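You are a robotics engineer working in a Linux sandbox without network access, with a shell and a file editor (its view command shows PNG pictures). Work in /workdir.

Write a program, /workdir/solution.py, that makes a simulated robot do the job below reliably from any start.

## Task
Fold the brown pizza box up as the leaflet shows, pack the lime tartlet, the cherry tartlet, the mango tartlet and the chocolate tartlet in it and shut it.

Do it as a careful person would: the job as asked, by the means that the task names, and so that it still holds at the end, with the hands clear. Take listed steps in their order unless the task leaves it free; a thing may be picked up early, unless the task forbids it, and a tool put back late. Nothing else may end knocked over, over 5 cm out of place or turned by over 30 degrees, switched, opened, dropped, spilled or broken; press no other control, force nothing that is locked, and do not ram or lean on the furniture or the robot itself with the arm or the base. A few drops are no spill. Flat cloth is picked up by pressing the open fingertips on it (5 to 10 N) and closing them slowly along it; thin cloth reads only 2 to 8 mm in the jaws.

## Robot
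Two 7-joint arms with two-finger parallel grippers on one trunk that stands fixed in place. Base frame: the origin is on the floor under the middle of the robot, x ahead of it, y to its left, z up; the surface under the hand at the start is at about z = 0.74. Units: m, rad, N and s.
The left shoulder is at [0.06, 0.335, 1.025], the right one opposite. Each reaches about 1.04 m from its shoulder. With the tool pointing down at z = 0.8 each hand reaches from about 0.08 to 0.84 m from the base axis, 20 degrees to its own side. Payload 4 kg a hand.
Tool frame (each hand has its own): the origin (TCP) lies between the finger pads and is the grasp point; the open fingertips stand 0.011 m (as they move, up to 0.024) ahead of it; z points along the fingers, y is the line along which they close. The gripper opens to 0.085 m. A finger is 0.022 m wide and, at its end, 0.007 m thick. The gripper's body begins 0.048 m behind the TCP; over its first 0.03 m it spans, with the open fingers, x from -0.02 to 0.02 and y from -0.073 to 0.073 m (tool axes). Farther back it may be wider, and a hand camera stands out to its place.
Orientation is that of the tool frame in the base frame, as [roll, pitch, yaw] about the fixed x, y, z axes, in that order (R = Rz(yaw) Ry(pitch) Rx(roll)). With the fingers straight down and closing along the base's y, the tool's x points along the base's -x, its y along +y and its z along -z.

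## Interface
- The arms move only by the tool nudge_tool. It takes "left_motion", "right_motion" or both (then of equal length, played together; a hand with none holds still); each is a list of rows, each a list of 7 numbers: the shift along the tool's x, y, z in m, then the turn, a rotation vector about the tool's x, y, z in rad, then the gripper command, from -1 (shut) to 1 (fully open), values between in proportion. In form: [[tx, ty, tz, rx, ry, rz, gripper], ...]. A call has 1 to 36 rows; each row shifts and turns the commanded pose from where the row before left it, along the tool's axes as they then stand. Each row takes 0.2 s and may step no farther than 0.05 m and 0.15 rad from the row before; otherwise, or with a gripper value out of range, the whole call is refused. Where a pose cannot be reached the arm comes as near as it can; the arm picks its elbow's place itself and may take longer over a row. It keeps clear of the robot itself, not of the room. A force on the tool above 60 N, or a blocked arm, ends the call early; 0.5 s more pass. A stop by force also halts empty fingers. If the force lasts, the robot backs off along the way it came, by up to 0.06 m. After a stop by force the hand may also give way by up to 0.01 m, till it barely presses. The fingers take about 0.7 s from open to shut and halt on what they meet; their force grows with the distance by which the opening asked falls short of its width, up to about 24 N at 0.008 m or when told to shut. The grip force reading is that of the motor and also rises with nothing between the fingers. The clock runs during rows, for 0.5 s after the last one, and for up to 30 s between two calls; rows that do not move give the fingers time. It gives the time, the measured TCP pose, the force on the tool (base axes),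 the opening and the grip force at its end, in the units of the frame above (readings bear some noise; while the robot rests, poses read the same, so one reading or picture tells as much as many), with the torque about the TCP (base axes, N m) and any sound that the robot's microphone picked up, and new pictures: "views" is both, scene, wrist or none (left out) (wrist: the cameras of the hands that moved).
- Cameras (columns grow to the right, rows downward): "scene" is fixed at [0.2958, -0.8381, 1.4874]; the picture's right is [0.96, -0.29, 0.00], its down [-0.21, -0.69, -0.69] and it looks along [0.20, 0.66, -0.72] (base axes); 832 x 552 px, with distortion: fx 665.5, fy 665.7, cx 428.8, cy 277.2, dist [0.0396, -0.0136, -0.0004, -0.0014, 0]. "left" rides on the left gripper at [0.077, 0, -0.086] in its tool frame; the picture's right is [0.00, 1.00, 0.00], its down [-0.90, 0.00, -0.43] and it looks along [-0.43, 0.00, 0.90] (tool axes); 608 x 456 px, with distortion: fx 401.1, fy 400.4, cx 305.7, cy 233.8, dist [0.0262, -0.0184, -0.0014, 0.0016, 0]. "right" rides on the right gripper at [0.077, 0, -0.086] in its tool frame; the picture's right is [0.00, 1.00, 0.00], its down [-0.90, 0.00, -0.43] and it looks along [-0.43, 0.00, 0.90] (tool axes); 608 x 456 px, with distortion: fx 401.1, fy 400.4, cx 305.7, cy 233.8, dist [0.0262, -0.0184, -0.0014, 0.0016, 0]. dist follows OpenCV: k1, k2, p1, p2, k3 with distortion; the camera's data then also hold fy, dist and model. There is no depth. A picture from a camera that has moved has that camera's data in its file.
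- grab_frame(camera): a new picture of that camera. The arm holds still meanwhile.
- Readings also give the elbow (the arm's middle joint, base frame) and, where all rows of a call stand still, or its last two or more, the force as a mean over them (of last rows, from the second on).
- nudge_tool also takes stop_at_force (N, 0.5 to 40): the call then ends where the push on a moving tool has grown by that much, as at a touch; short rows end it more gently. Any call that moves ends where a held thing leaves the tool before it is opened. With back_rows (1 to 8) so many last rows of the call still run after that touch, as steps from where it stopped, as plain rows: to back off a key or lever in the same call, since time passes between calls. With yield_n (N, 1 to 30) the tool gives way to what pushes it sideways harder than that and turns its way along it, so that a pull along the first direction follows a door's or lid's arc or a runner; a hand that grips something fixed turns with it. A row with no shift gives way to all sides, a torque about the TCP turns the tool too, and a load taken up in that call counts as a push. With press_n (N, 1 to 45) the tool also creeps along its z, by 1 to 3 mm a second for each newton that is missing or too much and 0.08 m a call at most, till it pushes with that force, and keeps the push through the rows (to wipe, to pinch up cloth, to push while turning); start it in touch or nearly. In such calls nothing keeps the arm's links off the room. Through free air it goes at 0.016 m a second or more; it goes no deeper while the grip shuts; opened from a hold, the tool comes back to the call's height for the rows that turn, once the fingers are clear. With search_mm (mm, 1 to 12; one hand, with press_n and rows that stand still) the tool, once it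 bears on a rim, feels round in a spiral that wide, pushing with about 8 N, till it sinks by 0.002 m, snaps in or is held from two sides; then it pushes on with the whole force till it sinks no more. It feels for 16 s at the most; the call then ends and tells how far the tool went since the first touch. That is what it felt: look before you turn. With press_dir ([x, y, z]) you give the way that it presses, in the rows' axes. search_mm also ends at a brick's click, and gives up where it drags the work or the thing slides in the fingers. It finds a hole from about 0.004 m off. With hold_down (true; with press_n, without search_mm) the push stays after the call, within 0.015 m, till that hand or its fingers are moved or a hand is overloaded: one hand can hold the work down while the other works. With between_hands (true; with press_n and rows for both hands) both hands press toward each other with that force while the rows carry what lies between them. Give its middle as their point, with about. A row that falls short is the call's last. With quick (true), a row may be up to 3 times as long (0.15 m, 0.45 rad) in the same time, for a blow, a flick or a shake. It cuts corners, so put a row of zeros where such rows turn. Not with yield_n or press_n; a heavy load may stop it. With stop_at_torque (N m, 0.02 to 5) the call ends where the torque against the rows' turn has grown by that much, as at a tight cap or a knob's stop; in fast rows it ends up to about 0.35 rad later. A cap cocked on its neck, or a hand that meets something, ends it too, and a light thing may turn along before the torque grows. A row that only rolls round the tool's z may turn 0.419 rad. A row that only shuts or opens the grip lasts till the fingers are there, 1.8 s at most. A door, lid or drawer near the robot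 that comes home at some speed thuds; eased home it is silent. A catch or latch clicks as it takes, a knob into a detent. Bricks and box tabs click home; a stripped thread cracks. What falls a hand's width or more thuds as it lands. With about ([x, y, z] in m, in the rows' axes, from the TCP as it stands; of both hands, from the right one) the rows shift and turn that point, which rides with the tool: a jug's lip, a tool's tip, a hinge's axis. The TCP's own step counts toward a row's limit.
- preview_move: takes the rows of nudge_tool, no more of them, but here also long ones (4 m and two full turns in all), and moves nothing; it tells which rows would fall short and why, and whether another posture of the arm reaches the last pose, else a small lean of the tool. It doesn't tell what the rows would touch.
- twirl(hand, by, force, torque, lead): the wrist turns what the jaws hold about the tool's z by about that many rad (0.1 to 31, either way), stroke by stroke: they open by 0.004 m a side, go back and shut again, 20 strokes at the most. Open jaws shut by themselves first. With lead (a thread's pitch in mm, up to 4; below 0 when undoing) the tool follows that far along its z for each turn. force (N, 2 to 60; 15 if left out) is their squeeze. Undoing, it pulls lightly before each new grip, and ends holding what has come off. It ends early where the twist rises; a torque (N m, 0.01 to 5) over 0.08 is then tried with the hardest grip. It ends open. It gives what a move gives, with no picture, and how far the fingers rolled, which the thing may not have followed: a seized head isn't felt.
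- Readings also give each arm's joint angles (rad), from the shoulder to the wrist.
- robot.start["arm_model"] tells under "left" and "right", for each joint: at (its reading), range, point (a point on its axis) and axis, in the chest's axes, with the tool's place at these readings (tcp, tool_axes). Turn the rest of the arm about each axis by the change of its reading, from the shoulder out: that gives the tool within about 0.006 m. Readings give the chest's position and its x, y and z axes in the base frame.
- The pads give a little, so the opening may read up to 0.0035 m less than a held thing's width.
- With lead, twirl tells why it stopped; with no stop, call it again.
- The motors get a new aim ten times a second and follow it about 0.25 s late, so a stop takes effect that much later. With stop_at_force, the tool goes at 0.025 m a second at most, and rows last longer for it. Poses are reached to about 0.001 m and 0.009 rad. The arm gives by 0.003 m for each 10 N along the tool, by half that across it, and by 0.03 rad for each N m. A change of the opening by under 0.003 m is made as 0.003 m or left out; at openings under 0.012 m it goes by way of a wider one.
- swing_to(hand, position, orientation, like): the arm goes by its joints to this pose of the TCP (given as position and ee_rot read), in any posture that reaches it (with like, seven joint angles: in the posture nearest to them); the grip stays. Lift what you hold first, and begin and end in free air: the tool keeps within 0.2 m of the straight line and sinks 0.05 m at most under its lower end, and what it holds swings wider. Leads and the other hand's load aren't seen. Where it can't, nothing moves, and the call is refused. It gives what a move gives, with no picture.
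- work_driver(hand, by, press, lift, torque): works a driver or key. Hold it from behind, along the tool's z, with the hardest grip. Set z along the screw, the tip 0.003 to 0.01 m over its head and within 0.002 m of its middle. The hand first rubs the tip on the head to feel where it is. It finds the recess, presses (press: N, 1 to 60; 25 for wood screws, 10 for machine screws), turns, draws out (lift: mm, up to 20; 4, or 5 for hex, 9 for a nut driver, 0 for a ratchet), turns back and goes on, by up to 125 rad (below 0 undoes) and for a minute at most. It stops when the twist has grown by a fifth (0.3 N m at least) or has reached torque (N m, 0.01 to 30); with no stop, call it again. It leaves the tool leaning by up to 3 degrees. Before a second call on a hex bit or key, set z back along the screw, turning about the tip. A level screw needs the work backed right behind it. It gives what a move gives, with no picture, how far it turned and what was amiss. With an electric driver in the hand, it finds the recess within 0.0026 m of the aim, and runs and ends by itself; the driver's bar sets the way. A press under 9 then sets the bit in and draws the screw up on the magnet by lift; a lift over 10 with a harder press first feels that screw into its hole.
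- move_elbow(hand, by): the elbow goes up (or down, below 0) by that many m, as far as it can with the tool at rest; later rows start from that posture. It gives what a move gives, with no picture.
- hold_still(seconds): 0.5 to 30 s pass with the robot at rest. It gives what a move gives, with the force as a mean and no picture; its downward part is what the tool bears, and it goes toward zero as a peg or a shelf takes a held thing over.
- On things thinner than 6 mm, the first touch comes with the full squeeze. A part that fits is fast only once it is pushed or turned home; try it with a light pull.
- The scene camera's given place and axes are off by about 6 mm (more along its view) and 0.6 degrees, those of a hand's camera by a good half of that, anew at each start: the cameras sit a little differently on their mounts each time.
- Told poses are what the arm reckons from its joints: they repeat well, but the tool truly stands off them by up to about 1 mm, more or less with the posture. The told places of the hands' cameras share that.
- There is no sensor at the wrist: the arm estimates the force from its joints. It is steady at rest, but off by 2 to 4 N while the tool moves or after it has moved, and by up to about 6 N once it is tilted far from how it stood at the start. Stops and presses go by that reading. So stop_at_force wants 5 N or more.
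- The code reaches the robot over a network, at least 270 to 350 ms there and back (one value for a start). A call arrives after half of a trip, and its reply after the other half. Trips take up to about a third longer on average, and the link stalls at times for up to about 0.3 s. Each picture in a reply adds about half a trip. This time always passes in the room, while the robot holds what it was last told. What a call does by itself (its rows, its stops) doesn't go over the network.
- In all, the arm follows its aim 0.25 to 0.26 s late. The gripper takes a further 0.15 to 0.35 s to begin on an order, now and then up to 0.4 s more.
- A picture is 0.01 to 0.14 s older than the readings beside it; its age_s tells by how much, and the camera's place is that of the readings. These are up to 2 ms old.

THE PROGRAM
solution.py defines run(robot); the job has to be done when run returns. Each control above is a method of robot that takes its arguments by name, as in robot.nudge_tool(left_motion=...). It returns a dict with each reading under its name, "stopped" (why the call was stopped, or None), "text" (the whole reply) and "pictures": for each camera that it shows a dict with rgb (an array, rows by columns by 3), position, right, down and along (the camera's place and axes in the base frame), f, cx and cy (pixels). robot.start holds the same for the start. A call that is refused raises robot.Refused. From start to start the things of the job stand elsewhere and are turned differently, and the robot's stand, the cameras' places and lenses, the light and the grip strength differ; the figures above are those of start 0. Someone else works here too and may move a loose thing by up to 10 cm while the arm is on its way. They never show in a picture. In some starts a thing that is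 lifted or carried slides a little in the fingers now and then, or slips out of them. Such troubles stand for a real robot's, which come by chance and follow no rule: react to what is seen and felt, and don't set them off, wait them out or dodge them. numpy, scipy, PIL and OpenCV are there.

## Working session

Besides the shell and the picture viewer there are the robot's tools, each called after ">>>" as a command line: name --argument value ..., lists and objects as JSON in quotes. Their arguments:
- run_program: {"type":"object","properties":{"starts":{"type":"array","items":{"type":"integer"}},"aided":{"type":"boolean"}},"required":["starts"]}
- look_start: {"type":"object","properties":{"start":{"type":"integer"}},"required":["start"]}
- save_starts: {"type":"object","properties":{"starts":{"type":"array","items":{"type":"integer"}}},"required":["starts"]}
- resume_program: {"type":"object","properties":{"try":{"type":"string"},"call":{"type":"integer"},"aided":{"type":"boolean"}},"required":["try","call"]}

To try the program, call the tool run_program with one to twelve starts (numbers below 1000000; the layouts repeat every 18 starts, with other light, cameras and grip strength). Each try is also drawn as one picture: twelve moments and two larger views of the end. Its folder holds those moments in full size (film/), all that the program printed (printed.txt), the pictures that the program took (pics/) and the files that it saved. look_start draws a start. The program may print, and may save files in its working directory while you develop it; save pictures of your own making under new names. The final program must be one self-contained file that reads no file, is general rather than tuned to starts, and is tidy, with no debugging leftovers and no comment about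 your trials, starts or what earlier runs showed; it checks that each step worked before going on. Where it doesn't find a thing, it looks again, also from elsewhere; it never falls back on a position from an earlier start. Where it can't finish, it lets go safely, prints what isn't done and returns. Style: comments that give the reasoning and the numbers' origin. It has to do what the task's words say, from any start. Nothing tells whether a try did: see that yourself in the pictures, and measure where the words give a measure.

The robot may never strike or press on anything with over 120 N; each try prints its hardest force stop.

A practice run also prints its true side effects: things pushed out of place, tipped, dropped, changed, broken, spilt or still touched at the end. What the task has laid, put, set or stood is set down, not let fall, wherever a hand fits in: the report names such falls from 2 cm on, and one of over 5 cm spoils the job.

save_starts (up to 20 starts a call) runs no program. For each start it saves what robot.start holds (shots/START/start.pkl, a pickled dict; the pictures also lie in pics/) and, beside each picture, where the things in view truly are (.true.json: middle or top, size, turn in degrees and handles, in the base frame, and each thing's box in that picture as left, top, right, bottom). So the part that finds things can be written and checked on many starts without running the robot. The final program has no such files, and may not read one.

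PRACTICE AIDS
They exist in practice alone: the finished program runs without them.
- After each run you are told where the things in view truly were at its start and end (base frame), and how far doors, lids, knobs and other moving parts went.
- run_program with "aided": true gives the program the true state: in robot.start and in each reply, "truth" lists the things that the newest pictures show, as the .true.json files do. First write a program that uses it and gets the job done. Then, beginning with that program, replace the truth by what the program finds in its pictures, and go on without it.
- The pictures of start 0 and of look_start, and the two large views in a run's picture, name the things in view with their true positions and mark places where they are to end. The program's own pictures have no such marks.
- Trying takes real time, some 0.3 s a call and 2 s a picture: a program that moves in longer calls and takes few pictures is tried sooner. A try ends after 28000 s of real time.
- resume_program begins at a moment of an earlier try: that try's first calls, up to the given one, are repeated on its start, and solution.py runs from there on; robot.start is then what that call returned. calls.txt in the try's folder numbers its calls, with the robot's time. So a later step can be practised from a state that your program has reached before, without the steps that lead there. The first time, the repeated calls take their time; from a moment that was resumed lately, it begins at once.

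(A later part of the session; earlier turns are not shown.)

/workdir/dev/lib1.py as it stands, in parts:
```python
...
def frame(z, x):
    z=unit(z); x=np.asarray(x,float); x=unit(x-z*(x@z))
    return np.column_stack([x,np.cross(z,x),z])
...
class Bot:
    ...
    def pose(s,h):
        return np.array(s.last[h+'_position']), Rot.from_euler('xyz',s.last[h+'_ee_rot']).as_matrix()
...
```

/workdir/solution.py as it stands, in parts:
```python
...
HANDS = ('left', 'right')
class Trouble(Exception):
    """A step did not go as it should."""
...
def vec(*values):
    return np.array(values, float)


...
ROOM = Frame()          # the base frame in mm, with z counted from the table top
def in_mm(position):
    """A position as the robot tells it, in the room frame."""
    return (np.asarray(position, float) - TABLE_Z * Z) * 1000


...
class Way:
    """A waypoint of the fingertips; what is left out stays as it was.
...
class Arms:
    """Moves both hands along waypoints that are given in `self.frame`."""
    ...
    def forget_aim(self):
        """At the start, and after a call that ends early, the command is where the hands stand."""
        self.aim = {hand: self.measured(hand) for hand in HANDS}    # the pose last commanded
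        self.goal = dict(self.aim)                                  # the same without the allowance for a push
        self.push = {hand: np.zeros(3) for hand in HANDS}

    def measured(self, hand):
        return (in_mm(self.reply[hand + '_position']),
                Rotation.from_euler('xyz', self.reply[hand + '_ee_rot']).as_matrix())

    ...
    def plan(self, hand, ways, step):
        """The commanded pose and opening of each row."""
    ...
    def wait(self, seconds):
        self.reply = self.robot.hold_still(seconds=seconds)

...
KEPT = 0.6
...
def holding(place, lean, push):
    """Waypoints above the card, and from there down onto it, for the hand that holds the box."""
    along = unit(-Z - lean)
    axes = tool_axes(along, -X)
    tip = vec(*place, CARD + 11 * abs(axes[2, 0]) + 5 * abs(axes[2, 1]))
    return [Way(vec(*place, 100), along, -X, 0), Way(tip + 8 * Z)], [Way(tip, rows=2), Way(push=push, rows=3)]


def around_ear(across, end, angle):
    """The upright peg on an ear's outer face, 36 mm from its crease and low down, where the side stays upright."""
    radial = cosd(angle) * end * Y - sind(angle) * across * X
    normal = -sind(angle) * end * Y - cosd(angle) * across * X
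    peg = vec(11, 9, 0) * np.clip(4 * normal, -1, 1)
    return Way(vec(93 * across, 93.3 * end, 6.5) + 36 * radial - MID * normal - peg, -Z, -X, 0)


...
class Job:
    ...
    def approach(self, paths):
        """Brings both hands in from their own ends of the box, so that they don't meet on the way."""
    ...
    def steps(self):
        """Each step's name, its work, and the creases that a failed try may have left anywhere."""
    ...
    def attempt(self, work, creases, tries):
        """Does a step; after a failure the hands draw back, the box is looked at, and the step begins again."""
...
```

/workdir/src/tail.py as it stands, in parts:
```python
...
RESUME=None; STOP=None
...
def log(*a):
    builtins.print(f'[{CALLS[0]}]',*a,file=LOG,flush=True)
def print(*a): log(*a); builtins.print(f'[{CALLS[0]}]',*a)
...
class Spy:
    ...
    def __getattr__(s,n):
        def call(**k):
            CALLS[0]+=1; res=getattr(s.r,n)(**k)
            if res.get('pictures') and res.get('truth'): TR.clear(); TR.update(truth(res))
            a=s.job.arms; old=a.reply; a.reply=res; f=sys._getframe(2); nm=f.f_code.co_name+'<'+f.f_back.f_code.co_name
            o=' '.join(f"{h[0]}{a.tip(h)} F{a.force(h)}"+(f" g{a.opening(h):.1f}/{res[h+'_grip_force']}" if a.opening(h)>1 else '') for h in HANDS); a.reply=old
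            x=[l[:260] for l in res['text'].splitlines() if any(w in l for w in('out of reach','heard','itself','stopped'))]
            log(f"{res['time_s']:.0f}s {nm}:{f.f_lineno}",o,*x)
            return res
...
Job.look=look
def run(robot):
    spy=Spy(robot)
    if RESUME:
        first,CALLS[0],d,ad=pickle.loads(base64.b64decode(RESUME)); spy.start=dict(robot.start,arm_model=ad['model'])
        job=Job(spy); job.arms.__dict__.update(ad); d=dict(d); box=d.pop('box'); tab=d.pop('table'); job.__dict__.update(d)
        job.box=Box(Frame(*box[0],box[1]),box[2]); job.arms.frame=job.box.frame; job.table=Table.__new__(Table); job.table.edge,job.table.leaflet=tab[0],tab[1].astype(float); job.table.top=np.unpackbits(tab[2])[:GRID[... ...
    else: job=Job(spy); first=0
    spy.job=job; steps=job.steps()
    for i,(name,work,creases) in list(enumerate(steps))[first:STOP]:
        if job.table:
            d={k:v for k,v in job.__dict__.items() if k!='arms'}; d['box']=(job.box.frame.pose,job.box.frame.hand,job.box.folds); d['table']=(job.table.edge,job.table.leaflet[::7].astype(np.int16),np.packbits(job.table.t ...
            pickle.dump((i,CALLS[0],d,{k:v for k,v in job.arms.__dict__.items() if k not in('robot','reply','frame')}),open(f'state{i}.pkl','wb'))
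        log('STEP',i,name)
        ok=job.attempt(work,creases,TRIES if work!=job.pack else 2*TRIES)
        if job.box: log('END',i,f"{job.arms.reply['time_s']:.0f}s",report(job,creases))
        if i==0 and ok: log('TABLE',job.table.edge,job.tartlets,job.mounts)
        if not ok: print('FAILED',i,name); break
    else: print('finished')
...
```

```bash
cd /workdir; ls runs | tr '\n' ' '; echo; tail -32 runs/044_start1/solution.py; cat runs/044_start1/printed.txt | cut -c1-200; echo ======; tail -25 runs/043_start1/solution.py;  cat runs/043_start1/printed.txt | cut -c1-200; grep LOOK runs/064_start0/log.txt | cut -c1-300
```

```text
002_start11 003_start1 004_start1 005_start1 006_start1 007_start1 008_start1 009_start1 010_start1 011_start6 012_start6 013_start6 014_start1 015_start1 016_start1 017_start1 018_start1 019_start1 020_start1 021_start1 022_start1 023_start1 024_start1 025_start6 026_start1 027_start1 028_start1 029_start1 030_start1 031_start1 032_start1 033_start1 034_start1 035_start1 036_start1 037_start1 038_start1 039_start1 040_start1 041_start1 042_start1 043_start1 044_start1 045_start1 046_start1 047_start1 048_start1 049_start1 050_start1 051_start1 052_start1 053_start1 054_start1 055_start1 056_start1 057_start1 058_start1 059_start1 060_start14 061_start0 061_start15 061_start16 061_start3 061_start4 061_start5 062_start7 063_start1 064_start0 064_start1 064_start15 064_start5 
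    hg=Hinge(A(0,-96.6,1.3),-Y,91.4)
    b.go(**{L:[W(A(0,60,100),-Z)],F:[W(A(0,-195,100),-Z,Y)]})
    lift(b,F,L,hg,Y,hold_path((0,40),0.4*Y,-X,A(0,-4,-36)),N=12,Ty=3,rises=(3,40))
    crease(b,F,hg,Y,100,lam=0,Ty=3,t0=8,N=8,dwell=0); b.rep('up')
def front_release(b,F):
    hg=Hinge(A(0,-96.6,1.3),-Y,91.4)
    w=[hg.at(t,0,9,Y) for t in range(92,35,-8)]
    b.go(**{F:w+[W(w[-1].tip+A(0,-20,50)),W(x=-X)]}); b.rep('rest')
def front_over(b,F,L):
    K=['inner wall','wall top','front wall','left side','left front ear','right front ear']
    def P(y,z,f=None,n=3,lean=0): return W(A(0,y,z),-Z-lean*Y,-X,0,None if f is None else A(0,*f),n)
    def go(tag,*w,**kw): b.go(**{F:list(w)},**kw,views='wrist'); b.rep(tag,hands=F[0],keys=K)
    b.go(**{F:[W(gap=0,n=4)],L:[W(f=A(0,3,-38),n=3)]})
    go('a',P(-180,60),P(-145,66),P(-115,72),P(-92,73,(4,-2)),P(-72,70,(4,-4)),P(-61,62,(2,-5)),P(-56,55,(1,-6)))
    go('b',P(-64,50,(-1,-7)),P(-74,47,(-2,-7)))
    go('c',P(-58,45,(2,-7),5))
    go('d',P(-54.5,37,(-2,-7)),P(-58,27,(-4,-5)),P(-61,13,(-6,-3),lean=0.05))
    go('e',P(-69,9,(-11,2),lean=0.1),P(-77.5,9,(-14,5),4,lean=0.1),**{L:[W(f=A(0,9,-38),n=6)]})
    go('f',P(-77.5,9,(-20,7),4,lean=0.1),**{L:[W(f=A(0,13,-38),n=4)]})
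    go('g',P(-77.5,6,(-12,-20),5,lean=0.1),**{L:[W(f=A(0,6,-38),n=5)]})
    go('h',P(-77.5,5,(-12,-35),4,lean=0.1))
    go('off',P(-76,9),P(-60,14),P(-55,70),**{L:[W(f=A(0,0,-25),n=3)]})
def main(robot):
    b=Bot(robot); F='right'; L='left'; t=b.tip(F); K=['inner wall','wall top','front wall','left side','left front ear']
    h=b.tip(L); z=unit(-Z-0.12*Y)
    b.go(**{L:[W(h+A(0,0,1.0),unit(-Z-0.6*Y),-X,0,A(0,4,-38),8)],F:[W(t+A(0,-2,0),z,-X,0,A(0,-10,0),8)]}); b.rep('lean',hands='r',keys=K)
    t=b.tip(F); t[2]=6
    for f in ((-13,-12),(-13,-22),(-13,-30),(-13,-40)):
        b.go(**{F:[W(t,z,-X,0,A(0,*f),4)]},views='wrist'); b.rep(str(f),hands='r',keys=K)
    t=b.tip(F)
    b.go(**{F:[W(t+A(0,3,0),n=3),W(t+A(0,15,3),n=4),W(t+A(0,25,15),n=4),W(t+A(0,25,70),n=4)]},views='wrist'); b.rep('off',hands='r',keys=K)
STATE={'t': 209.6, 'g': {'left': 0.0, 'right': 0.0}, 'box': {'centre': [0.507, -0.097, 0.741], 'yaw': 6.0}, 'cmd': {'left': [[0.49715268615773145, -0.05689074925436191, 0.7482636894824632], [[-0.9946337515758205, -0.10217949069600919, 0.016218875032289234], [-0.10208478362939401, 0.9438271665397613, -0.3142753198277986], [0.016804677252141836, -0.3142445407363976, -0.9491933266936834]]], 'right': [[0.5165582808672495, -0.1866726216736616, 0.7729570024322724], [[-0.995325486091116, -0.09656958897298984, -0.0012211564481584942], [-0.09652609564875395, 0.9951298758223257, -0.019981068656363524], [0.0031447728520017106, -0.019769793408897954, -0.9997996127586161]]]}, 'q': {'left': [0.237, 0.972, -0.614, 1.571, 0.476, 0.515, 2.075], 'right': [-0.112, 0.902, -0.731, 1.705, 0.775, 0.859, 2.278]}, 'call': 67}
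[68] lean |r [ -1.8 -82.1  10. ] F[ -4.3 -10.1   4.9] iw=116.0 wt=63.6 fw=90.3 ls=87.9 box[-1.5 -4.9] 6.0
[70] (-13, -12) |r [ -2.4 -82.2   6.2] F[ -1.3 -13.2  -9.9] iw=116.1 fw=90.3 wt=63.6 ls=87.9 box[-1.5 -4.9] 6.0
[72] (-13, -22) |r [ -2.4 -82.3   5.8] F[ -1.6 -14.5 -18.1] iw=114.0 fw=90.2 wt=65.8 ls=87.9 box[-1.5 -4.9] 6.0
[74] (-13, -30) |r [ -2.5 -82.6   4.6] F[ -2.  -15.1 -24.9] iw=102.6 fw=89.6 wt=77.8 ls=88.5 box[-1.5 -4.9] 6.0
  !! heard: click, click
[76] (-13, -40) |r [ -2.7 -82.4   3.9] F[ -2.8 -14.5 -32.7] iw=99.1 fw=89.5 wt=81.4 ls=88.6 box[-1.5 -4.9] 6.0
[78] off |r [ -2.8 -58.9  75.1] F[0.7 0.5 0.6] wt=81.0 iw=97.9 fw=89.4 ls=88.7 lfe=89.5 box[-1.5 -4.9] 6.0
======
    go('a',P(-180,60),P(-145,66),P(-115,72),P(-92,73,(4,-2)),P(-72,70,(4,-4)),P(-61,62,(2,-5)),P(-56,55,(1,-6)))
    go('b',P(-64,50,(-1,-7)),P(-74,47,(-2,-7)))
    go('c',P(-58,45,(2,-7),5))
    go('d',P(-54.5,37,(-2,-7)),P(-58,27,(-4,-5)),P(-61,13,(-6,-3),lean=0.05))
    go('e',P(-69,9,(-11,2),lean=0.1),P(-77.5,9,(-14,5),4,lean=0.1),**{L:[W(f=A(0,9,-38),n=6)]})
    go('f',P(-77.5,9,(-20,7),4,lean=0.1),**{L:[W(f=A(0,13,-38),n=4)]})
    go('g',P(-77.5,6,(-12,-20),5,lean=0.1),**{L:[W(f=A(0,6,-38),n=5)]})
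    go('h',P(-77.5,5,(-12,-35),4,lean=0.1))
    go('off',P(-76,9),P(-60,14),P(-55,70),**{L:[W(f=A(0,0,-25),n=3)]})
def wallpt(fw,wt,iw,r):
    a1=fw-90; a2=a1+wt; al=a2+iw
    return A(-96.6,1.3)+42.9*A(sind(a1),cosd(a1))+6.9*A(sind(a2),cosd(a2))+r*A(sind(al),cosd(al))+1.3*A(-cosd(al),sind(al)),al
def main(robot):
    b=Bot(robot); F='right'; L='left'; K=['inner wall','wall top','front wall','left side','left front ear','right front ear']
    h=b.tip(L)
    def at(fw,wt,iw,r,f=None,n=2,lean=0):
        c,al=wallpt(fw,wt,iw,r)
        return W(A(0,c[0]+(11 if al>90 else -11),c[1]-11*lean),-Z-lean*Y,Y,0,0.22/(r+3)*1000*A(0,cosd(al),-sind(al)) if f is None else A(0,*f),n)
    def P(y,z,f,n=3,lean=0): return W(A(0,y,z),-Z-lean*Y,Y,0,A(0,*f),n)
    b.go(**{F:[at(90,85,15,20,(1,-7),3),at(90,85,15,38,(3,-4),4),at(90,85,35,38),at(90,85,50,38),at(90,85,62,38,lean=0.05)]},views='wrist'); b.rep('e',hands='r',keys=K)
    b.go(**{F:[at(90,85,75,36,(-9,3),lean=0.1),at(90,76,94,36,(-14,6),3,lean=0.12)],L:[W(h,unit(-Z-0.4*Y),-X,0,A(0,9,-42),5)]},views='wrist'); b.rep('f',hands='r',keys=K)
    b.go(**{F:[at(90,70,110,36,(-19,8),4,lean=0.12)],L:[W(f=A(0,13,-42),n=4)]},views='wrist'); b.rep('g',hands='r',keys=K)
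    b.go(**{F:[at(90,70,112,36,(-25,10),4,lean=0.12)]},views='wrist'); b.rep('h',hands='r',keys=K)
    b.go(**{F:[P(-74,10,(0,0)),P(-60,14,(0,0)),P(-55,70,(0,0))]},views='wrist'); b.rep('off',hands='r',keys=K)
STATE={'t': 202.0, 'g': {'left': 0.0, 'right': 0.0}, 'box': {'centre': [0.507, -0.097, 0.741], 'yaw': 6.0}, 'cmd': {'left': [[0.4914141746601495, -0.001955161918145926, 0.7399555372077067], [[-0.9938928890003749, -0.10982332483024192, -0.01075929912769133], [-0.10230402328743354, 0.9535886845392716, -0.28320047234753154], [0.04136196336844062, -0.28037021603924317, -0.9590003805757406]]], 'right': [[0.5116594908797296, -0.16807996942480344, 0.7956294553907939], [[-0.1027857085762281, 0.9946592942618621, -0.00938010932652177], [0.994690766942744, 0.10273206356201436, -0.006033346927390471], [-0.005037486609284301, -0.009950449979022762, -0.9999378042027794]]]}, 'q': {'left': [0.138, 0.939, -0.63, 1.662, 0.482, 0.51, 2.135], 'right': [0.101, 0.744, -0.396, 1.686, 0.384, 0.794, 0.998]}, 'call': 60}
[61] e |r [ -2.2 -56.8  13. ] F[ 0.4 -4.6 -0.9] iw=50.5 wt=97.5 fw=88.2 rfe=89.5 ls=90.1 box[-1.9  1.2] 6.0
[63] f |r [ -1.7 -64.8  13.1] F[  3.1 -21.2  -0.4] iw=61.8 wt=96.3 fw=88.5 ls=90.0 box[-1.9  1.2] 6.0
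[65] g |r [ -0.6 -68.6  16.1] F[  1.9 -25.2  -0.3] iw=78.7 wt=85.1 fw=88.3 ls=89.8 box[-1.   0.1] 6.0
[67] h |r [ -0.3 -73.5  16.7] F[  3.7 -29.9  -2.5] iw=95.1 wt=75.0 fw=88.7 ls=89.7 box[-1.1 -0.9] 6.0
[69] off |r [ -0.6 -55.3  70.7] F[ 1.   1.3 -0.4] iw=50.5 wt=55.5 fw=51.2 rfe=84.2 lfe=81.5 ls=79.4 box[-1.   0.1] 6.0
[12]   LOOK box[474.2 -72.8 -16.7] err[ 1.2 -1.8] yaw-17.0 | 
[16]   LOOK box[498.4  75.8   2.6] err[ 0.4 -1.2] yaw3.0 | 
[19]   LOOK box[502.5  75.2   0.3] err[ 0.5 -1.8] yaw0.0 | 
[35]   LOOK box[502.6  75.2   0.5] err[ 0.6 -1.8] yaw0.0 near side=86.5/87.2 | right side=87.2 right front ear=-13.2
[50]   LOOK box[501.   75.6   0.5] err[ 1.  -1.4] yaw1.0 far side=87.3/87.9 | left side=87.9 right side=87.1 left front ear=-17.1 right front ear=-13.2
[60]   LOOK box[500.7  75.5   0.5] err[ 0.7 -1.5] yaw1.0 near front ear=82.7/85.0 far front ear=82.5/84.9 near side=86.0/86.4 far side=85.7/86.4 | left front ear=84.9 right front ear=85.0 left side=86.4 right side=86.4
[70]   LOOK box[500.9  75.1   0.6] err[ 0.9 -1.9] yaw1.0 near back ear=83.0/None far back ear=83.0/None near side=75.0/75.3 far side=81.2/81.6 | right front ear=84.9 left front ear=84.8 left side=81.6 right side=75.3
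[91]   LOOK box[500.8  75.9   0.5] err[ 0.8 -1.1] yaw1.0 front=34.1/51.8 | inner wall=69.8 wall top=32.2 front wall=51.8 left front ear=85.3 right front ear=85.2 left side=87.6 right side=87.5
[93]   LOOK box[500.5  75.8   0.6] err[ 0.5 -1.2] yaw1.0 front=35.6/51.8 top=81.8/32.2 inner=20.3/69.8 | inner wall=69.8 wall top=32.2 front wall=51.8 left front ear=85.3 right front ear=85.2 left side=87.6 right side=87.5
[109]   LOOK box[500.5  77.8   0.6] err[0.5 0.8] yaw1.0 front=89.5/23.6 | inner wall=69.1 left front ear=84.9 right front ear=85.0 wall top=31.3 front wall=23.6 left side=87.6 right side=87.5
```

```bash
cd /workdir; cat dev/tips.py; head -c 1500 runs/064_start15/state.jsonl; echo; ls runs/064_start15; grep -E "shoot_box|stopped" runs/064_start5/log.txt | cut -c1-250; grep LOOK runs/064_start5/log.txt | head -8| cut -c1-250;  sed -n 1,32p runs/064_start5/log.txt | cut -c1-200
```

```text
import sys,json,numpy as np
exec(open('/workdir/dev/lib1.py').read()); exec(open('/workdir/dev/arms.py').read())
d='runs/'+sys.argv[1]; a,z=int(sys.argv[2]),int(sys.argv[3])
calls={round(float(l.split()[1]),1):int(l.split()[0]) for l in open(d+'/calls.txt') if l.split()[0].isdigit()}
arm={h:Arm(ARMS,h) for h in('left','right')}
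for s in map(json.loads,open(d+'/state.jsonl')):
    c=calls[min(calls,key=lambda t:abs(t-s['t']))]
    if a<=c<=z:
        B=Box({'box':s['box']}); o=f'{c}'
        for h in arm:
            p,R,_,_=arm[h].fk(np.array(s['q'][h])); cp,cR=map(np.array,s['cmd'][h])
            o+=f" |{h[0]} fk{B.inv(p+R[:,2]*0.0238)} cmd{B.inv(cp+cR[:,2]*0.0238)}"
        print(o)

calls.txt
film
film.png
log.txt
pics
printed.txt
solution.py
state1.pkl
state2.pkl
state3.pkl
state4.pkl
state5.pkl
state6.pkl
[2] 10s shoot<shoot_box:641 l[492.4 339.8 229.4] F[2.  2.8 1. ] r[572.8  34.  229.5] F[ 0.4  0.7 -0.4]
[13] 44s shoot<shoot_box:641 l[493.2 338.9 228.3] F[ 1.7  0.6 -0.7] r[573.2  32.8 230.7] F[0.  0.1 0.1]
[16] 59s shoot<shoot_box:641 l[493.5 339.9 228.1] F[-2.1  2.2  1.9] r[572.8  32.1 230.2] F[ 0.3 -1.4  0. ]
[17] 62s shoot<shoot_box:641 l[533.8 273.8 227.5] F[1.5 3.3 0.1] r[580.7 -44.4 230.4] F[ 0.8 -3.  -0.4]
[19] 69s slide_box<place_blank:884 l[509.8 230.5   3. ] F[0.9 1.7 0.4] r[588.6 -26.3   2.8] F[-0.1 -1.6 -0.5] stopped in row 6 (left hand): the force on the tool passed its limit at 60 N (the readings are from after the stop); the commanded pose is n
[19]   trouble: a move ended early (stopped in row 6 (left hand): the force on the tool passed its limit at 60 N (the readings are from after the stop); the commanded pose is now the measured one)
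[21] 75s shoot<shoot_box:641 l[530.9 275.3 230. ] F[-0.4  0.8  1.2] r[581.3 -41.6 229.5] F[ 0. -2.  2.]
[22] 77s shoot<shoot_box:641 l[535.9 252.1 229.4] F[-1.1  0.1  1.4] r[570.7 -69.2 229.4] F[ 0.8 -2.4  0.4]
[25] 92s shoot<shoot_box:641 l[536.  251.4 228.5] F[-0.1  1.4  3.3] r[570.3 -68.8 228.1] F[ 1.4 -2.2  1. ]
[26] 95s shoot<shoot_box:641 l[536.5 185.5 228.7] F[-0.4  0.5  1. ] r[ 534.3 -138.1  228.7] F[-0.6 -1.9 -0.1]
[29] 110s shoot<shoot_box:641 l[537.8 186.1 228.1] F[-0.6  1.   2.7] r[ 534.6 -137.   228. ] F[ 0.7 -1.5  1.6]
[44] 163s shoot<shoot_box:641 l[524.4 186.9 228.1] F[-0.7  1.2  1.1] r[ 523.6 -135.7  227.5] F[-0.8 -1.6  0.1]
[59] 217s shoot<shoot_box:641 l[526.1 186.8 228.7] F[-0.8  0.9  1.1] r[ 525.3 -136.5  227.4] F[ 0.4 -1.5  0.6]
[69] 257s shoot<shoot_box:641 l[525.3 185.3 228.7] F[0.  2.4 2.4] r[ 524.4 -136.1  227.2] F[-1.5 -1.1  0. ]
[70] 260s shoot<shoot_box:641 l[537.  209.6 228.7] F[-1.1  2.1  0.1] r[ 529.1 -111.6  226.6] F[-1.7 -1.4  0.5]
[80] 303s shoot<shoot_box:641 l[536.5 207.7 228.4] F[0.7 3.1 2.6] r[ 527.2 -112.6  227.2] F[ 1.5 -2.9  2.1]
[101] 362s shoot<shoot_box:641 l[537.5 209.1 228.3] F[-0.2 -0.5  1.6] r[ 528.5 -113.1  226.7] F[ 0.3 -1.1 -0.4]
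[102] 365s shoot<shoot_box:641 l[537.6 209.4 227.9] F[-0.9  2.4  0.5] r[ 528.4 -112.6  226.9] F[-0.5 -1.4 -0.2]
[104] 369s shoot<shoot_box:641 l[537.6 208.9 228. ] F[-1.5  0.5  1.4] r[ 528.5 -112.9  226.6] F[ 1.2 -1.9  0.2]
[105] 371s shoot<shoot_box:641 l[537.4 208.7 228.1] F[-0.2  1.6  1.2] r[ 528.6 -112.5  227.1] F[ 0.9 -2.   1.1]
[13]   LOOK box[600.8 111.3  35.5] err[-0.2  2.3] yaw36.0 | 
[17]   LOOK box[585.3  21.1  16.9] err[-0.7  3.1] yaw17.0 | 
[22]   LOOK box[572.7  -7.5  11.7] err[-0.3  2.5] yaw12.0 | 
[26]   LOOK box[533.6 -76.3  -0.8] err[-0.4  2.7] yaw-1.0 | 
[29]   LOOK box[523.3 -76.    0.3] err[-0.7  3. ] yaw0.0 | 
[44]   LOOK box[525.1 -76.3   0.4] err[-0.9  2.7] yaw1.0 near side=86.0/86.8 | left side=86.8 left front ear=-13.0
[59]   LOOK box[524.3 -76.7   0.4] err[-0.7  2.3] yaw1.0 far side=87.6/88.3 | right side=88.3 left side=86.8 right front ear=-18.7 left front ear=-13.0
[70]   LOOK box[526.8 -53.4  -2.2] err[-0.2  2.6] yaw-2.0 near front ear=79.1/94.3 far front ear=71.3/75.7 near side=93.5/94.5 far side=88.0/88.5 | right front ear=75.7 left front ear=94.3 right side=88.5 left side=94.5
[0] STEP 0 find the things
[1] 2s shoot<survey:641 l[420.3 230.4 349.7] F[-2.3  1.4  1.1] r[ 419.8 -229.9  349.9] F[ 1.4 -1.9  1.5]
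[2] 10s shoot<shoot_box:641 l[492.4 339.8 229.4] F[2.  2.8 1. ] r[572.8  34.  229.5] F[ 0.4  0.7 -0.4]
[2]   refine 0.58 [601.8 111.2  35.7] {}
[2]   refine 0.99 [600.7 111.2  35.5] {}
[3] 15s shoot<look_out:641 l[600.  330.  349.9] F[1.8 1.6 2.4] r[ 599.9 -331.1  350.1] F[-0.2 -1.9  0.9]
[4] 18s shoot<look_out:641 l[599.6 150.3 329.2] F[-0.7  0.4  1.4] r[ 600.4 -149.7  329.8] F[-1.3 -1.1  0. ]
[4] END 0 18s box[600.7 111.2  35.5] err[-0.3  2.2] yaw36.0
[4] TABLE 417.0 {'lime': array([602. , 504.4,   0. ]), 'mango': array([761., 408.,   0.]), 'cherry': array([ 637.8, -330.7,    0. ]), 'chocolate': array([ 624., -170.,    0.])} {'left': array([ 0.7,  
[4] STEP 1 slide the blank into reach
[5] 23s pick<make_room:753 l[430.3 430.5 259.7] F[-0.1  3.2  0.9] r[ 600.5 -150.5  330.1] F[-0.5 -2.1 -0.3]
[6] 27s shoot<pick:641 l[430.4 430.8 259.6] F[-0.6  2.3  0.5] r[ 624.2 -171.    63.9] F[-1.4 -0.9 -1.1] g85.1/0.1
[7] 29s pick<make_room:769 l[430.3 430.8 259.6] F[-0.6  2.4  0.6] r[ 621.5 -172.4   51.7] F[-1.8 -1.6 -1.7] g70.1/0.0
[8] 32s pick<make_room:770 l[430.4 430.8 259.6] F[-0.7  2.4  0.6] r[ 621.  -172.8    3.1] F[-0.9 -1.4 -1.3] g70.1/0.0
[9] 34s pick<make_room:774 l[430.3 430.8 259.6] F[-0.6  2.4  0.6] r[ 622.3 -172.5    4.3] F[-0.6 -2.   0.7] g52.8/6.5
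[10] 36s carry<make_room:794 l[430.4 430.7 259.6] F[-0.5  2.3  0.6] r[ 709.4 -223.    13.8] F[ 0.6 -0.7  0.2] g52.8/6.3
[11] 38s carry<make_room:797 l[430.3 430.8 259.6] F[-0.6  2.3  0.7] r[ 709.5 -223.1    4.6] F[-1.1 -0.6 -0.4] g52.8/6.6
[12] 41s let_go<carry:811 l[430.4 430.8 259.5] F[-0.7  2.3  0.7] r[ 709.5 -223.8   70.6] F[-0.4 -0.3  0.7] g63.7/0.0
[13] 44s shoot<shoot_box:641 l[493.2 338.9 228.3] F[ 1.7  0.6 -0.7] r[573.2  32.8 230.7] F[0.  0.1 0.1]
[13]   refine 0.99 [600.8 111.3  35.5] {}
[13]   LOOK box[600.8 111.3  35.5] err[-0.2  2.3] yaw36.0 | 
[14] 50s slide_box<place_blank:883 l[441.1 303.3   2.5] F[  0.5  -0.3 -21.8] r[645.2 122.3   3.7] F[ 3.5 -0.2 -9.3]
[15] 55s slide_box<place_blank:884 l[513.3 243.4   6.3] F[0.4 2.5 1.7] r[547.5 -58.9  10.8] F[-0.8 -1.7  1.2]
[16] 59s shoot<shoot_box:641 l[493.5 339.9 228.1] F[-2.1  2.2  1.9] r[572.8  32.1 230.2] F[ 0.3 -1.4  0. ]
[16]   refine 0.04 [588.8 116.3  35.4] {}
[17] 62s shoot<shoot_box:641 l[533.8 273.8 227.5] F[1.5 3.3 0.1] r[580.7 -44.4 230.4] F[ 0.8 -3.  -0.4]
[17]   refine 0.99 [585.3  21.1  16.9] {}
[17]   LOOK box[585.3  21.1  16.9] err[-0.7  3.1] yaw17.0 | 
[18] 67s slide_box<place_blank:883 l[496.2 256.9   2.5] F[  0.5   0.9 -20.8] r[628.3  19.4   2.2] F[  4.2   0.8 -14.8]
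[19] 69s slide_box<place_blank:884 l[509.8 230.5   3. ] F[0.9 1.7 0.4] r[588.6 -26.3   2.8] F[-0.1 -1.6 -0.5] stopped in row 6 (left hand): the force on the tool passed its limit at 60 N (the readings
[19]   trouble: a move ended early (stopped in row 6 (left hand): the force on the tool passed its limit at 60 N (the readings are from after the stop); the commanded pose is now the measured one)
[20] 71s withdraw<attempt:223 l[509.8 229.5 130.1] F[-0.9  2.6  2.5] r[587.5 -27.3 129.3] F[ 1.1 -2.7 -0.2]head: cannot open 'runs/064_start15/state.jsonl' for reading: No such file or directory
```

```bash
cd /workdir; head -c 1500 runs/064_start5/calls.txt; ls runs/064_start5/pics | head -50 | tr '\n' ' '; cat runs/064_start5/pics/$(ls runs/064_start5/pics | grep json | sed -n 5p); cat dev/v.py
```

```text
1 2.2 s nudge_tool
2 9.8 s nudge_tool
3 14.8 s nudge_tool
4 17.8 s nudge_tool
5 22.9 s nudge_tool
6 26.9 s nudge_tool
7 28.9 s nudge_tool
8 31.6 s nudge_tool
9 33.9 s nudge_tool
10 36.2 s nudge_tool
11 38.0 s nudge_tool
12 40.7 s nudge_tool
13 44.3 s nudge_tool
14 50.0 s nudge_tool
15 54.6 s nudge_tool
16 58.6 s nudge_tool
17 61.5 s nudge_tool
18 67.0 s nudge_tool
19 69.0 s nudge_tool
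20 71.2 s nudge_tool
21 74.8 s nudge_tool
22 77.4 s nudge_tool
23 83.1 s nudge_tool
24 87.7 s nudge_tool
25 91.7 s nudge_tool
26 95.2 s nudge_tool
27 100.9 s nudge_tool
28 106.3 s nudge_tool
29 110.3 s nudge_tool
30 114.6 s nudge_tool
31 117.0 s nudge_tool
32 118.8 s nudge_tool
33 121.5 s nudge_tool
34 123.7 s nudge_tool
35 125.9 s nudge_tool
36 128.7 s nudge_tool
37 133.5 s nudge_tool
38 135.7 s nudge_tool
39 143.8 s nudge_tool
40 144.8 s nudge_tool
41 153.6 s hold_still
42 156.4 s nudge_tool
43 159.2 s nudge_tool
44 162.8 s nudge_tool
45 167.1 s nudge_tool
46 169.4 s nudge_tool
47 171.2 s nudge_tool
48 174.0 s nudge_tool
49 176.2 s nudge_tool
50 178.4 s nudge_tool
51 181.2 s nudge_tool
52 186.0 s nudge_tool
53 188.2 s nudge_tool
54 196.2 s nudge_tool
55 197.2 s nudge_tool
56 206.0 s hold_still
57 208.8 s nudge_tool
58 212.3 s nudge_tool
59 216.7 s nudge_tool
60 221.1 s nudge_tool
61 223.7 s nudge_tool
62 229.9 s nudge_tool
63 234.7 s hold_still
64 237.4 s nudge_tool
65 244.1 s nudge_tool
66 248.8 s hold_still
67 251.6 s nudge_tool
68 253.8 s nudge_tool
69 257.4 s nudge_tool
70 260.2 s nudge_to000_left.json 000_left.png 000_right.json 000_right.png 000_scene.json 000_scene.png 001_left.json 001_left.png 001_right.json 001_right.png 002_left.json 002_left.png 002_right.json 002_right.png 004_left.json 004_left.png 004_right.json 004_right.png 005_left.json 005_left.png 005_right.json 005_right.png 009_right.json 009_right.png 018_left.json 018_left.png 018_right.json 018_right.png 023_left.json 023_left.png 023_right.json 023_right.png 025_left.json 025_left.png 025_right.json 025_right.png 030_left.json 030_left.png 030_right.json 030_right.png 032_left.json 032_left.png 032_right.json 032_right.png 036_left.json 036_left.png 036_right.json 036_right.png 038_left.json 038_left.png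 {"position": [0.3423, -0.2289, 1.1996], "right": [0.0003, 1.0, 0.0012], "down": [0.9023, -0.0008, 0.4311], "along": [0.4311, 0.0009, -0.9023], "f": 401.1, "cx": 305.7, "cy": 233.8, "fy": 400.4, "dist": [0.0262, -0.0184, -0.0014, 0.0016, 0], "model": "radial", "age_s": 0.023}import sys,json,time,glob
sys.path.insert(0,'/workdir/dev')
exec(''.join(open(f'/workdir/src/p{i}.py').read() for i in (1,2,3)))
from PIL import Image
np.set_printoptions(precision=1,suppress=True,linewidth=170)
def load(p,mount=None):
    c=json.load(open(p[:-4]+'.json')); c['rgb']=np.array(Image.open(p).convert('RGB')); return Picture(c,np.zeros(6) if mount is None else mount)
def draw(p,box,reach=4):
    im=np.array(p.data['rgb']).copy(); im[~p.clear]//=2
    pts=rim(box)[0]; index,face,normal,found=match_edges(p,box,reach); px=p.project(pts[face,index]); e=found-np.sum(px*normal,1)
    for q,n,d in zip(px,normal,e):
        c=(255,0,0) if not abs(d)<2 else (0,0,255)
        cv2.circle(im,tuple(np.rint(q*16).astype(int)),20,c,-1,cv2.LINE_AA,4)
        if np.isfinite(d): cv2.line(im,tuple(np.rint(q*16).astype(int)),tuple(np.rint((q+n*d*10)*16).astype(int)),(255,255,255),1,cv2.LINE_AA,4)
    return im
def sheet(ims,cols,out,sc=1):
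    while len(ims)%cols: ims.append(np.zeros_like(ims[0]))
    im=np.vstack([np.hstack(ims[i:i+cols]) for i in range(0,len(ims),cols)]); Image.fromarray(cv2.resize(im,None,fx=sc,fy=sc,interpolation=cv2.INTER_AREA)).save(out)
def true_pose(T):
    # panel centres along the box's axis give the yaw more finely than the rounded figure
    c=in_mm(T['box']['centre']); yaw=T['box']['yaw']
    if 'lid flap' in T and 'inner wall' in T and abs(T['lid flap']['now'])<1 and abs(T['inner wall']['now'])<1:
        d=in_mm(T['lid flap']['pivot'])-in_mm(T['inner wall']['pivot']); yaw=np.degrees(np.arctan2(-d[0],d[1]))
    return vec(c[0],c[1],(yaw+90)%180-90)
```

View /workdir/runs/064_start5/film.png

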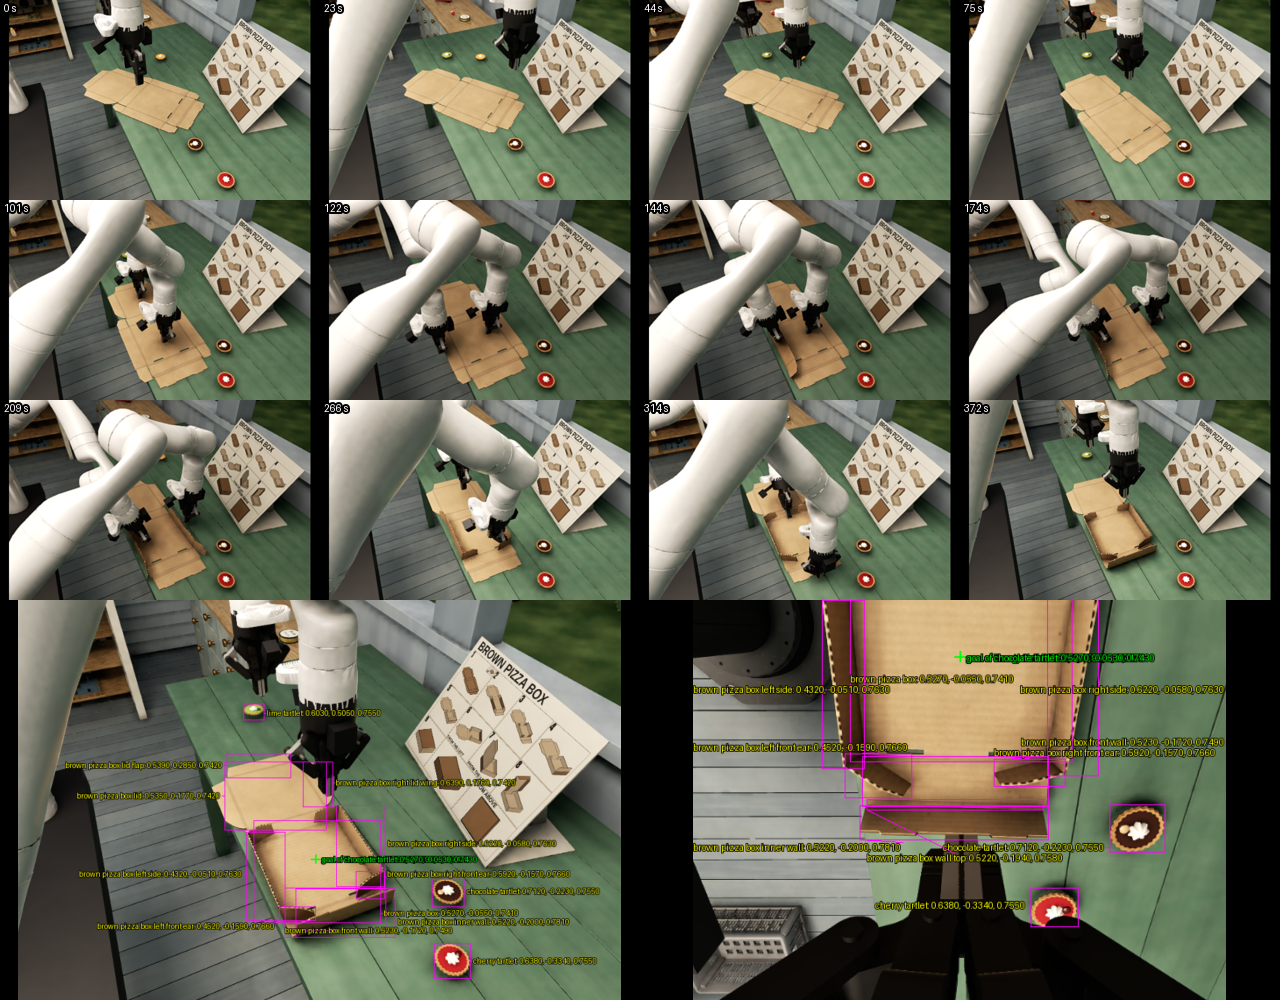

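```bash
cd /workdir; cat > src/mk.sh <<'E'
#!/bin/bash
# mk.sh final | mk.sh dev ["extra python"] | mk.sh res "TRY:STEP ..." ["extra python"]
cd /workdir; cat src/p0.py src/p[1-6].py > solution.py 2>/dev/null
[ "$1" = final ] && exit
cat src/tail.py >> solution.py
if [ "$1" = res ]; then python3 - $2 <<'P'
import sys,base64,pickle
out={}
for a in sys.argv[1:]:
    t,s=a.split(':'); b=open(f'runs/{t}/state{s}.pkl','rb').read(); c=pickle.loads(b)[1]
    tm={int(l.split()[0]):float(l.split()[1]) for l in open(f'runs/{t}/calls.txt') if l.split()[0].isdigit()}[c]
    out[tm]=base64.b64encode(b); print(t,'step',s,'call',c,'time',tm)
open('solution.py','a').write('RESUME='+repr(out)+'\n')
P
echo "$3" >> solution.py; else echo "$2" >> solution.py; fi
python3 -m pyflakes solution.py 2>/dev/null | head; python3 -m py_compile solution.py
E
python3 - <<'E'
s=open('/workdir/src/tail.py').read()
s=s.replace("pickle.loads(base64.b64decode(RESUME))","pickle.loads(base64.b64decode(RESUME[min(RESUME,key=lambda t:abs(t-robot.start['time_s']))]))")
s=s.replace("def run(robot):","""def peek(job,tag,cam='scene'):
    res=job.arms.robot.grab_frame(camera=cam) if cam else None
    log('  PEEK',tag,' '.join(f"{''.join(w[0] for w in n.split())}={v['now']}" for n,v in sorted(TR.items()) if abs(v.get('now',0))>2), in_mm(TR['box']['centre'])[:2]-job.box.frame.pose[:2] if 'box' in TR else '')
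EXP=None
def run(robot):""")
s=s.replace("    spy.job=job; steps=job.steps()\n","    spy.job=job; steps=job.steps()\n    if EXP and not EXP(job,first): return\n")
s=s.replace("""            a=s.job.arms; old=a.reply;""","""            if n=='grab_frame': return res
            a=s.job.arms; old=a.reply;""")
open('/workdir/src/tail.py','w').write(s)
E
cat > dev/x1.py <<'E'
def ears_trace(self,end):
    arms, top = self.arms, 146
    pusher, holder = (self.front, self.rear) if end < 0 else (self.rear, self.front)
    hold = holding((0, -125 * end), -0.3 * end * Y, -15 * Z)
    self.approach({holder: hold[0] + hold[1], pusher: [Way(vec(0, 130 * end, 100), -Z, -X, 0)]}); peek(self,'hold')
    for across in (-1,1):
        start = around_ear(across, end, -42)
        arms.move({pusher: [Way(start.tip + 70 * Z), start]}); peek(self,'down')
        for part in ((-30,-20,-10,0,10,20,30),(40,50,60,70,80,90),(100,110,120),(130,140,146)):
            arms.move({pusher:[around_ear(across, end, a) for a in part]}); peek(self,part[-1])
        arms.wait(2); peek(self,'wait')
        back = [around_ear(across, end, a) for a in np.arange(top, KEPT * top - 20, -12)]
        arms.move({pusher: back}); peek(self,'back'); arms.move({pusher:[Way(back[-1].tip + 70 * Z)]}); peek(self,'up')
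def drag_trace(job):
    arms=job.arms; arms.frame=ROOM
    import types
    old=Arms.move
    def move(self,paths,step=30,**o):
        if sys._getframe(1).f_code.co_name=='slide_box' and max(w.rows for w in paths['left'])==14:
            plans={h:self.plan(h,w,step) for h,w in paths.items()}
            for k in range(0,len(plans['left']),2):
                m={}
                for h,p in plans.items():
                    m[h+'_motion']=[]
                    for e,ea,g in p[k:k+2]:
                        t,a=self.aim[h]; m[h+'_motion'].append([*map(float,(e-t)@a/1000),*map(float,Rotation.from_matrix(a.T@ea).as_rotvec()),-1]); self.aim[h]=(e,ea)
                self.reply=self.robot.nudge_tool(**m); log('    aim',*[self.aim[h][0]+23.8*self.aim[h][1][:,2] for h in HANDS],self.reply['left_joint angles'])
                if self.reply['stopped']: self.forget_aim(); raise Trouble('stop')
        else: old(self,paths,step,**o)
    Arms.move=move
    job.attempt(job.place_blank,[],2)
def drift(job):
    arms=job.arms; arms.frame=ROOM
    for k in range(6):
        arms.move({'left':[Way(vec(420,200,110),-Z-0.5*Y,-X)],'right':[Way(vec(620,-200,110),-Z,-X)]},step=45)
        arms.move({'left':[Way(vec(540,190,230),-Z,-Y),Way(rows=2)],'right':[Way(vec(540,-140,230),-Z,Y),Way(rows=2)]},step=45)
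        log('   ',*[Rotation.from_matrix(arms.measured(h)[1]@arms.aim[h][1].T).as_rotvec()*1000 for h in HANDS],arms.reply['left_joint angles'])
def EXP(job,first):
    if first==5: ears_trace(job,1)
    else: drag_trace(job); drift(job)
E
src/mk.sh res "064_start15:5 064_start5:1" "$(cat dev/x1.py)"
```

```text
064_start15 step 5 call 59 time 217.7
064_start5 step 1 call 4 time 17.8
```

>>> resume_program --try "064_start5" --call 4 --aided true

```text
start 5: the program ran to its end; ended at 158 s after 60 calls; force stops 0; side effects: none; picture: runs/065_start5/film.png
truly, at the start (base frame, m): brown pizza box middle [0.601, 0.109, 0.741], turned 36.0 degrees; lime tartlet middle [0.603, 0.505, 0.755], turned -14.0 degrees; brown pizza box inside top [0.6, 0.11, 0.743], turned 36.0 degrees; cherry tartlet middle [0.638, -0.334, 0.755], turned 28.0 degrees; mango tartlet middle [0.761, 0.412, 0.755], turned 68.0 degrees; chocolate tartlet middle [0.624, -0.173, 0.755], turned -174.0 degrees; brown pizza box left side middle [0.509, 0.043, 0.741], turned to 0.0 degrees (shut 90.0, open 0.0); brown pizza box left front ear middle [0.58, -0.055, 0.741], turned to 0.0 degrees (shut 90.0, open 0.0); brown pizza box lid middle [0.467, 0.297, 0.741], turned to 0.0 degrees (shut 90.0, open 0.0); brown pizza box back wall middle [0.532, 0.205, 0.741], turned to -0.0 degrees (shut 90.0, open 0.0); brown pizza box left lid wing middle [0.381, 0.239, 0.741], turned to 0.0 degrees (shut 90.0, open 0.0); brown pizza box left back ear middle [0.441, 0.139, 0.741], turned to 0.0 degrees (shut 90.0, open 0.0); brown pizza box right lid wing middle [0.549, 0.359, 0.741], turned to 0.0 degrees (shut 90.0, open 0.0); brown pizza box right back ear middle [0.625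, 0.27, 0.741], turned to 0.0 degrees (shut 90.0, open 0.0); brown pizza box lid flap middle [0.403, 0.385, 0.741], turned to 0.0 degrees (shut 90.0, open 0.0); brown pizza box front wall middle [0.67, 0.013, 0.741], turned to -0.0 degrees (shut 90.0, open 0.0)
truly, at the end (base frame, m): brown pizza box middle [0.524, -0.078, 0.742], turned 1.0 degrees; lime tartlet middle [0.603, 0.505, 0.755], turned -14.0 degrees; brown pizza box inside top [0.524, -0.076, 0.743], turned 1.0 degrees; cherry tartlet middle [0.638, -0.334, 0.755], turned 28.0 degrees; mango tartlet middle [0.761, 0.412, 0.755], turned 68.0 degrees; chocolate tartlet middle [0.713, -0.223, 0.755], turned -173.0 degrees; brown pizza box lid middle [0.52, 0.153, 0.741], turned to 0.0 degrees (shut 90.0, open 0.0); brown pizza box front wall middle [0.527, -0.196, 0.742], turned to 0.0 degrees (shut 90.0, open 0.0); brown pizza box lid flap middle [0.518, 0.262, 0.742], turned to 0.3 degrees (shut 90.0, open 0.0); brown pizza box wall top middle [0.527, -0.221, 0.742], turned to -0.0 degrees (shut 90.0, open 0.0); brown pizza box right lid wing middle [0.624, 0.158, 0.742], turned to 0.4 degrees (shut 90.0, open 0.0); brown pizza box inner wall middle [0.528, -0.245, 0.742], turned to -0.0 degrees (shut 90.0, open 0.0); brown pizza box right front ear middle [0.64, -0.196, 0.742], turned to 0.0 degrees (shut 90.0, open 0.0); brown pizza box right side middle [0.638, -0.076, 0.742], turned to 0.3 degrees (shut 90.0, open 0.0); brown pizza box left lid wing middle [0.416, 0.154, 0.742], turned to 0.8 degrees (shut 90.0, open 0.0); brown pizza box left front ear middle [0.414, -0.2, 0.742], turned to 0.0 degrees (shut 90.0, open 0.0)
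truly, parts that move: brown pizza box left side turns from 90 (shut) to 0 (open) degrees: 0 at the start, 0 to 0.4 on the way, 0.4 at the end; brown pizza box left front ear turns from 90 (shut) to 0 (open) degrees: 0 at the start, 0 to 0 on the way, 0 at the end; brown pizza box lid turns from 90 (shut) to 0 (open) degrees: 0 at the start, 0 to 0 on the way, 0 at the end; brown pizza box back wall turns from 90 (shut) to 0 (open) degrees: -0 at the start, -0 to -0 on the way, -0 at the end; brown pizza box left lid wing turns from 90 (shut) to 0 (open) degrees: 0 at the start, 0 to 0.8 on the way, 0.8 at the end; brown pizza box left back ear turns from 90 (shut) to 0 (open) degrees: 0 at the start, 0 to 0.4 on the way, 0.4 at the end; brown pizza box right lid wing turns from 90 (shut) to 0 (open) degrees: 0 at the start, 0 to 0.4 on the way, 0.4 at the end; brown pizza box right back ear turns from 90 (shut) to 0 (open) degrees: 0 at the start, 0 to 0.3 on the way, 0.3 at the end
```

>>> resume_program --try "064_start15" --call 59 --aided true

```text
start 15: the program ran to its end; ended at 268 s after 35 calls; force stops 0; side effects: pie box front is still touched; picture: runs/066_start15/film.png
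truly, at the start (base frame, m): brown pizza box middle [0.645, -0.053, 0.741], turned -8.0 degrees; lime tartlet middle [0.539, 0.329, 0.755], turned -127.0 degrees; brown pizza box inside top [0.646, -0.051, 0.743], turned -8.0 degrees; cherry tartlet middle [0.613, -0.382, 0.755], turned -115.0 degrees; mango tartlet middle [0.727, 0.367, 0.755], turned 175.0 degrees; chocolate tartlet middle [0.733, -0.299, 0.755], turned 100.0 degrees; brown pizza box left front ear middle [0.517, -0.157, 0.741], turned to -0.0 degrees (shut 90.0, open 0.0); brown pizza box inner wall middle [0.622, -0.219, 0.741], turned to 0.0 degrees (shut 90.0, open 0.0); brown pizza box wall top middle [0.626, -0.195, 0.741], turned to 0.0 degrees (shut 90.0, open 0.0); brown pizza box front wall middle [0.629, -0.17, 0.741], turned to -0.0 degrees (shut 90.0, open 0.0); brown pizza box left lid wing middle [0.575, 0.193, 0.741], turned to 0.0 degrees (shut 90.0, open 0.0); brown pizza box left back ear middle [0.55, 0.079, 0.741], turned to 0.0 degrees (shut 90.0, open 0.0); brown pizza box lid middle [0.677, 0.176, 0.741], turned to 0.0 degrees (shut 90.0, open 0.0); brown pizza box back wall middle [0.662, 0.064, 0.741], turned to -0.0 degrees (shut 90.0, open 0.0); brown pizza box left side middle [0.533, -0.038, 0.741], turned to 0.0 degrees (shut 90.0, open 0.0); brown pizza box right front ear middle [0.741, -0.188, 0.741], turned to -0.0 degrees (shut 90.0, open 0.0)
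truly, at the end (base frame, m): brown pizza box middle [0.577, -0.075, 0.741], turned 0.0 degrees; lime tartlet middle [0.519, 0.348, 0.755], turned -125.0 degrees; brown pizza box inside top [0.577, -0.073, 0.743], turned 0.0 degrees; cherry tartlet middle [0.613, -0.382, 0.755], turned -115.0 degrees; mango tartlet middle [0.727, 0.367, 0.755], turned 175.0 degrees; chocolate tartlet middle [0.733, -0.299, 0.755], turned 100.0 degrees; brown pizza box wall top middle [0.578, -0.218, 0.741], turned to 0.4 degrees (shut 90.0, open 0.0); brown pizza box front wall middle [0.578, -0.193, 0.741], turned to -0.1 degrees (shut 90.0, open 0.0); brown pizza box inner wall middle [0.578, -0.242, 0.742], turned to 0.0 degrees (shut 90.0, open 0.0); brown pizza box left front ear middle [0.506, -0.171, 0.77], turned to 84.1 degrees (shut 90.0, open 0.0); brown pizza box back wall middle [0.577, 0.044, 0.742], turned to 0.0 degrees (shut 90.0, open 0.0); brown pizza box right side middle [0.672, -0.074, 0.763], turned to 82.9 degrees (shut 90.0, open 0.0); brown pizza box right lid wing middle [0.679, 0.16, 0.742], turned to 0.3 degrees (shut 90.0, open 0.0); brown pizza box left back ear middle [0.502, 0.021, 0.769], turned to 82.6 degrees (shut 90.0, open 0.0); brown pizza box left side middle [0.48, -0.075, 0.762], turned to 73.7 degrees (shut 90.0, open 0.0); brown pizza box lid middle [0.576, 0.157, 0.742], turned to -0.0 degrees (shut 90.0, open 0.0)
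truly, parts that move: brown pizza box left front ear turns from 90 (shut) to 0 (open) degrees: -0 at the start, -28.3 to 145 on the way, 84.1 at the end; brown pizza box inner wall turns from 90 (shut) to 0 (open) degrees: 0 at the start, 0 to 0 on the way, 0 at the end; brown pizza box wall top turns from 90 (shut) to 0 (open) degrees: 0 at the start, 0 to 0.4 on the way, 0.4 at the end; brown pizza box front wall turns from 90 (shut) to 0 (open) degrees: -0 at the start, -0.1 to -0 on the way, -0.1 at the end; brown pizza box left lid wing turns from 90 (shut) to 0 (open) degrees: 0 at the start, 0 to 0.2 on the way, 0.2 at the end; brown pizza box left back ear turns from 90 (shut) to 0 (open) degrees: 0 at the start, -28.3 to 144.1 on the way, 82.6 at the end; brown pizza box lid turns from 90 (shut) to 0 (open) degrees: 0 at the start, -0.2 to 0.1 on the way, -0 at the end; brown pizza box back wall turns from 90 (shut) to 0 (open) degrees: -0 at the start, -0.2 to 0.2 on the way, 0 at the end
```

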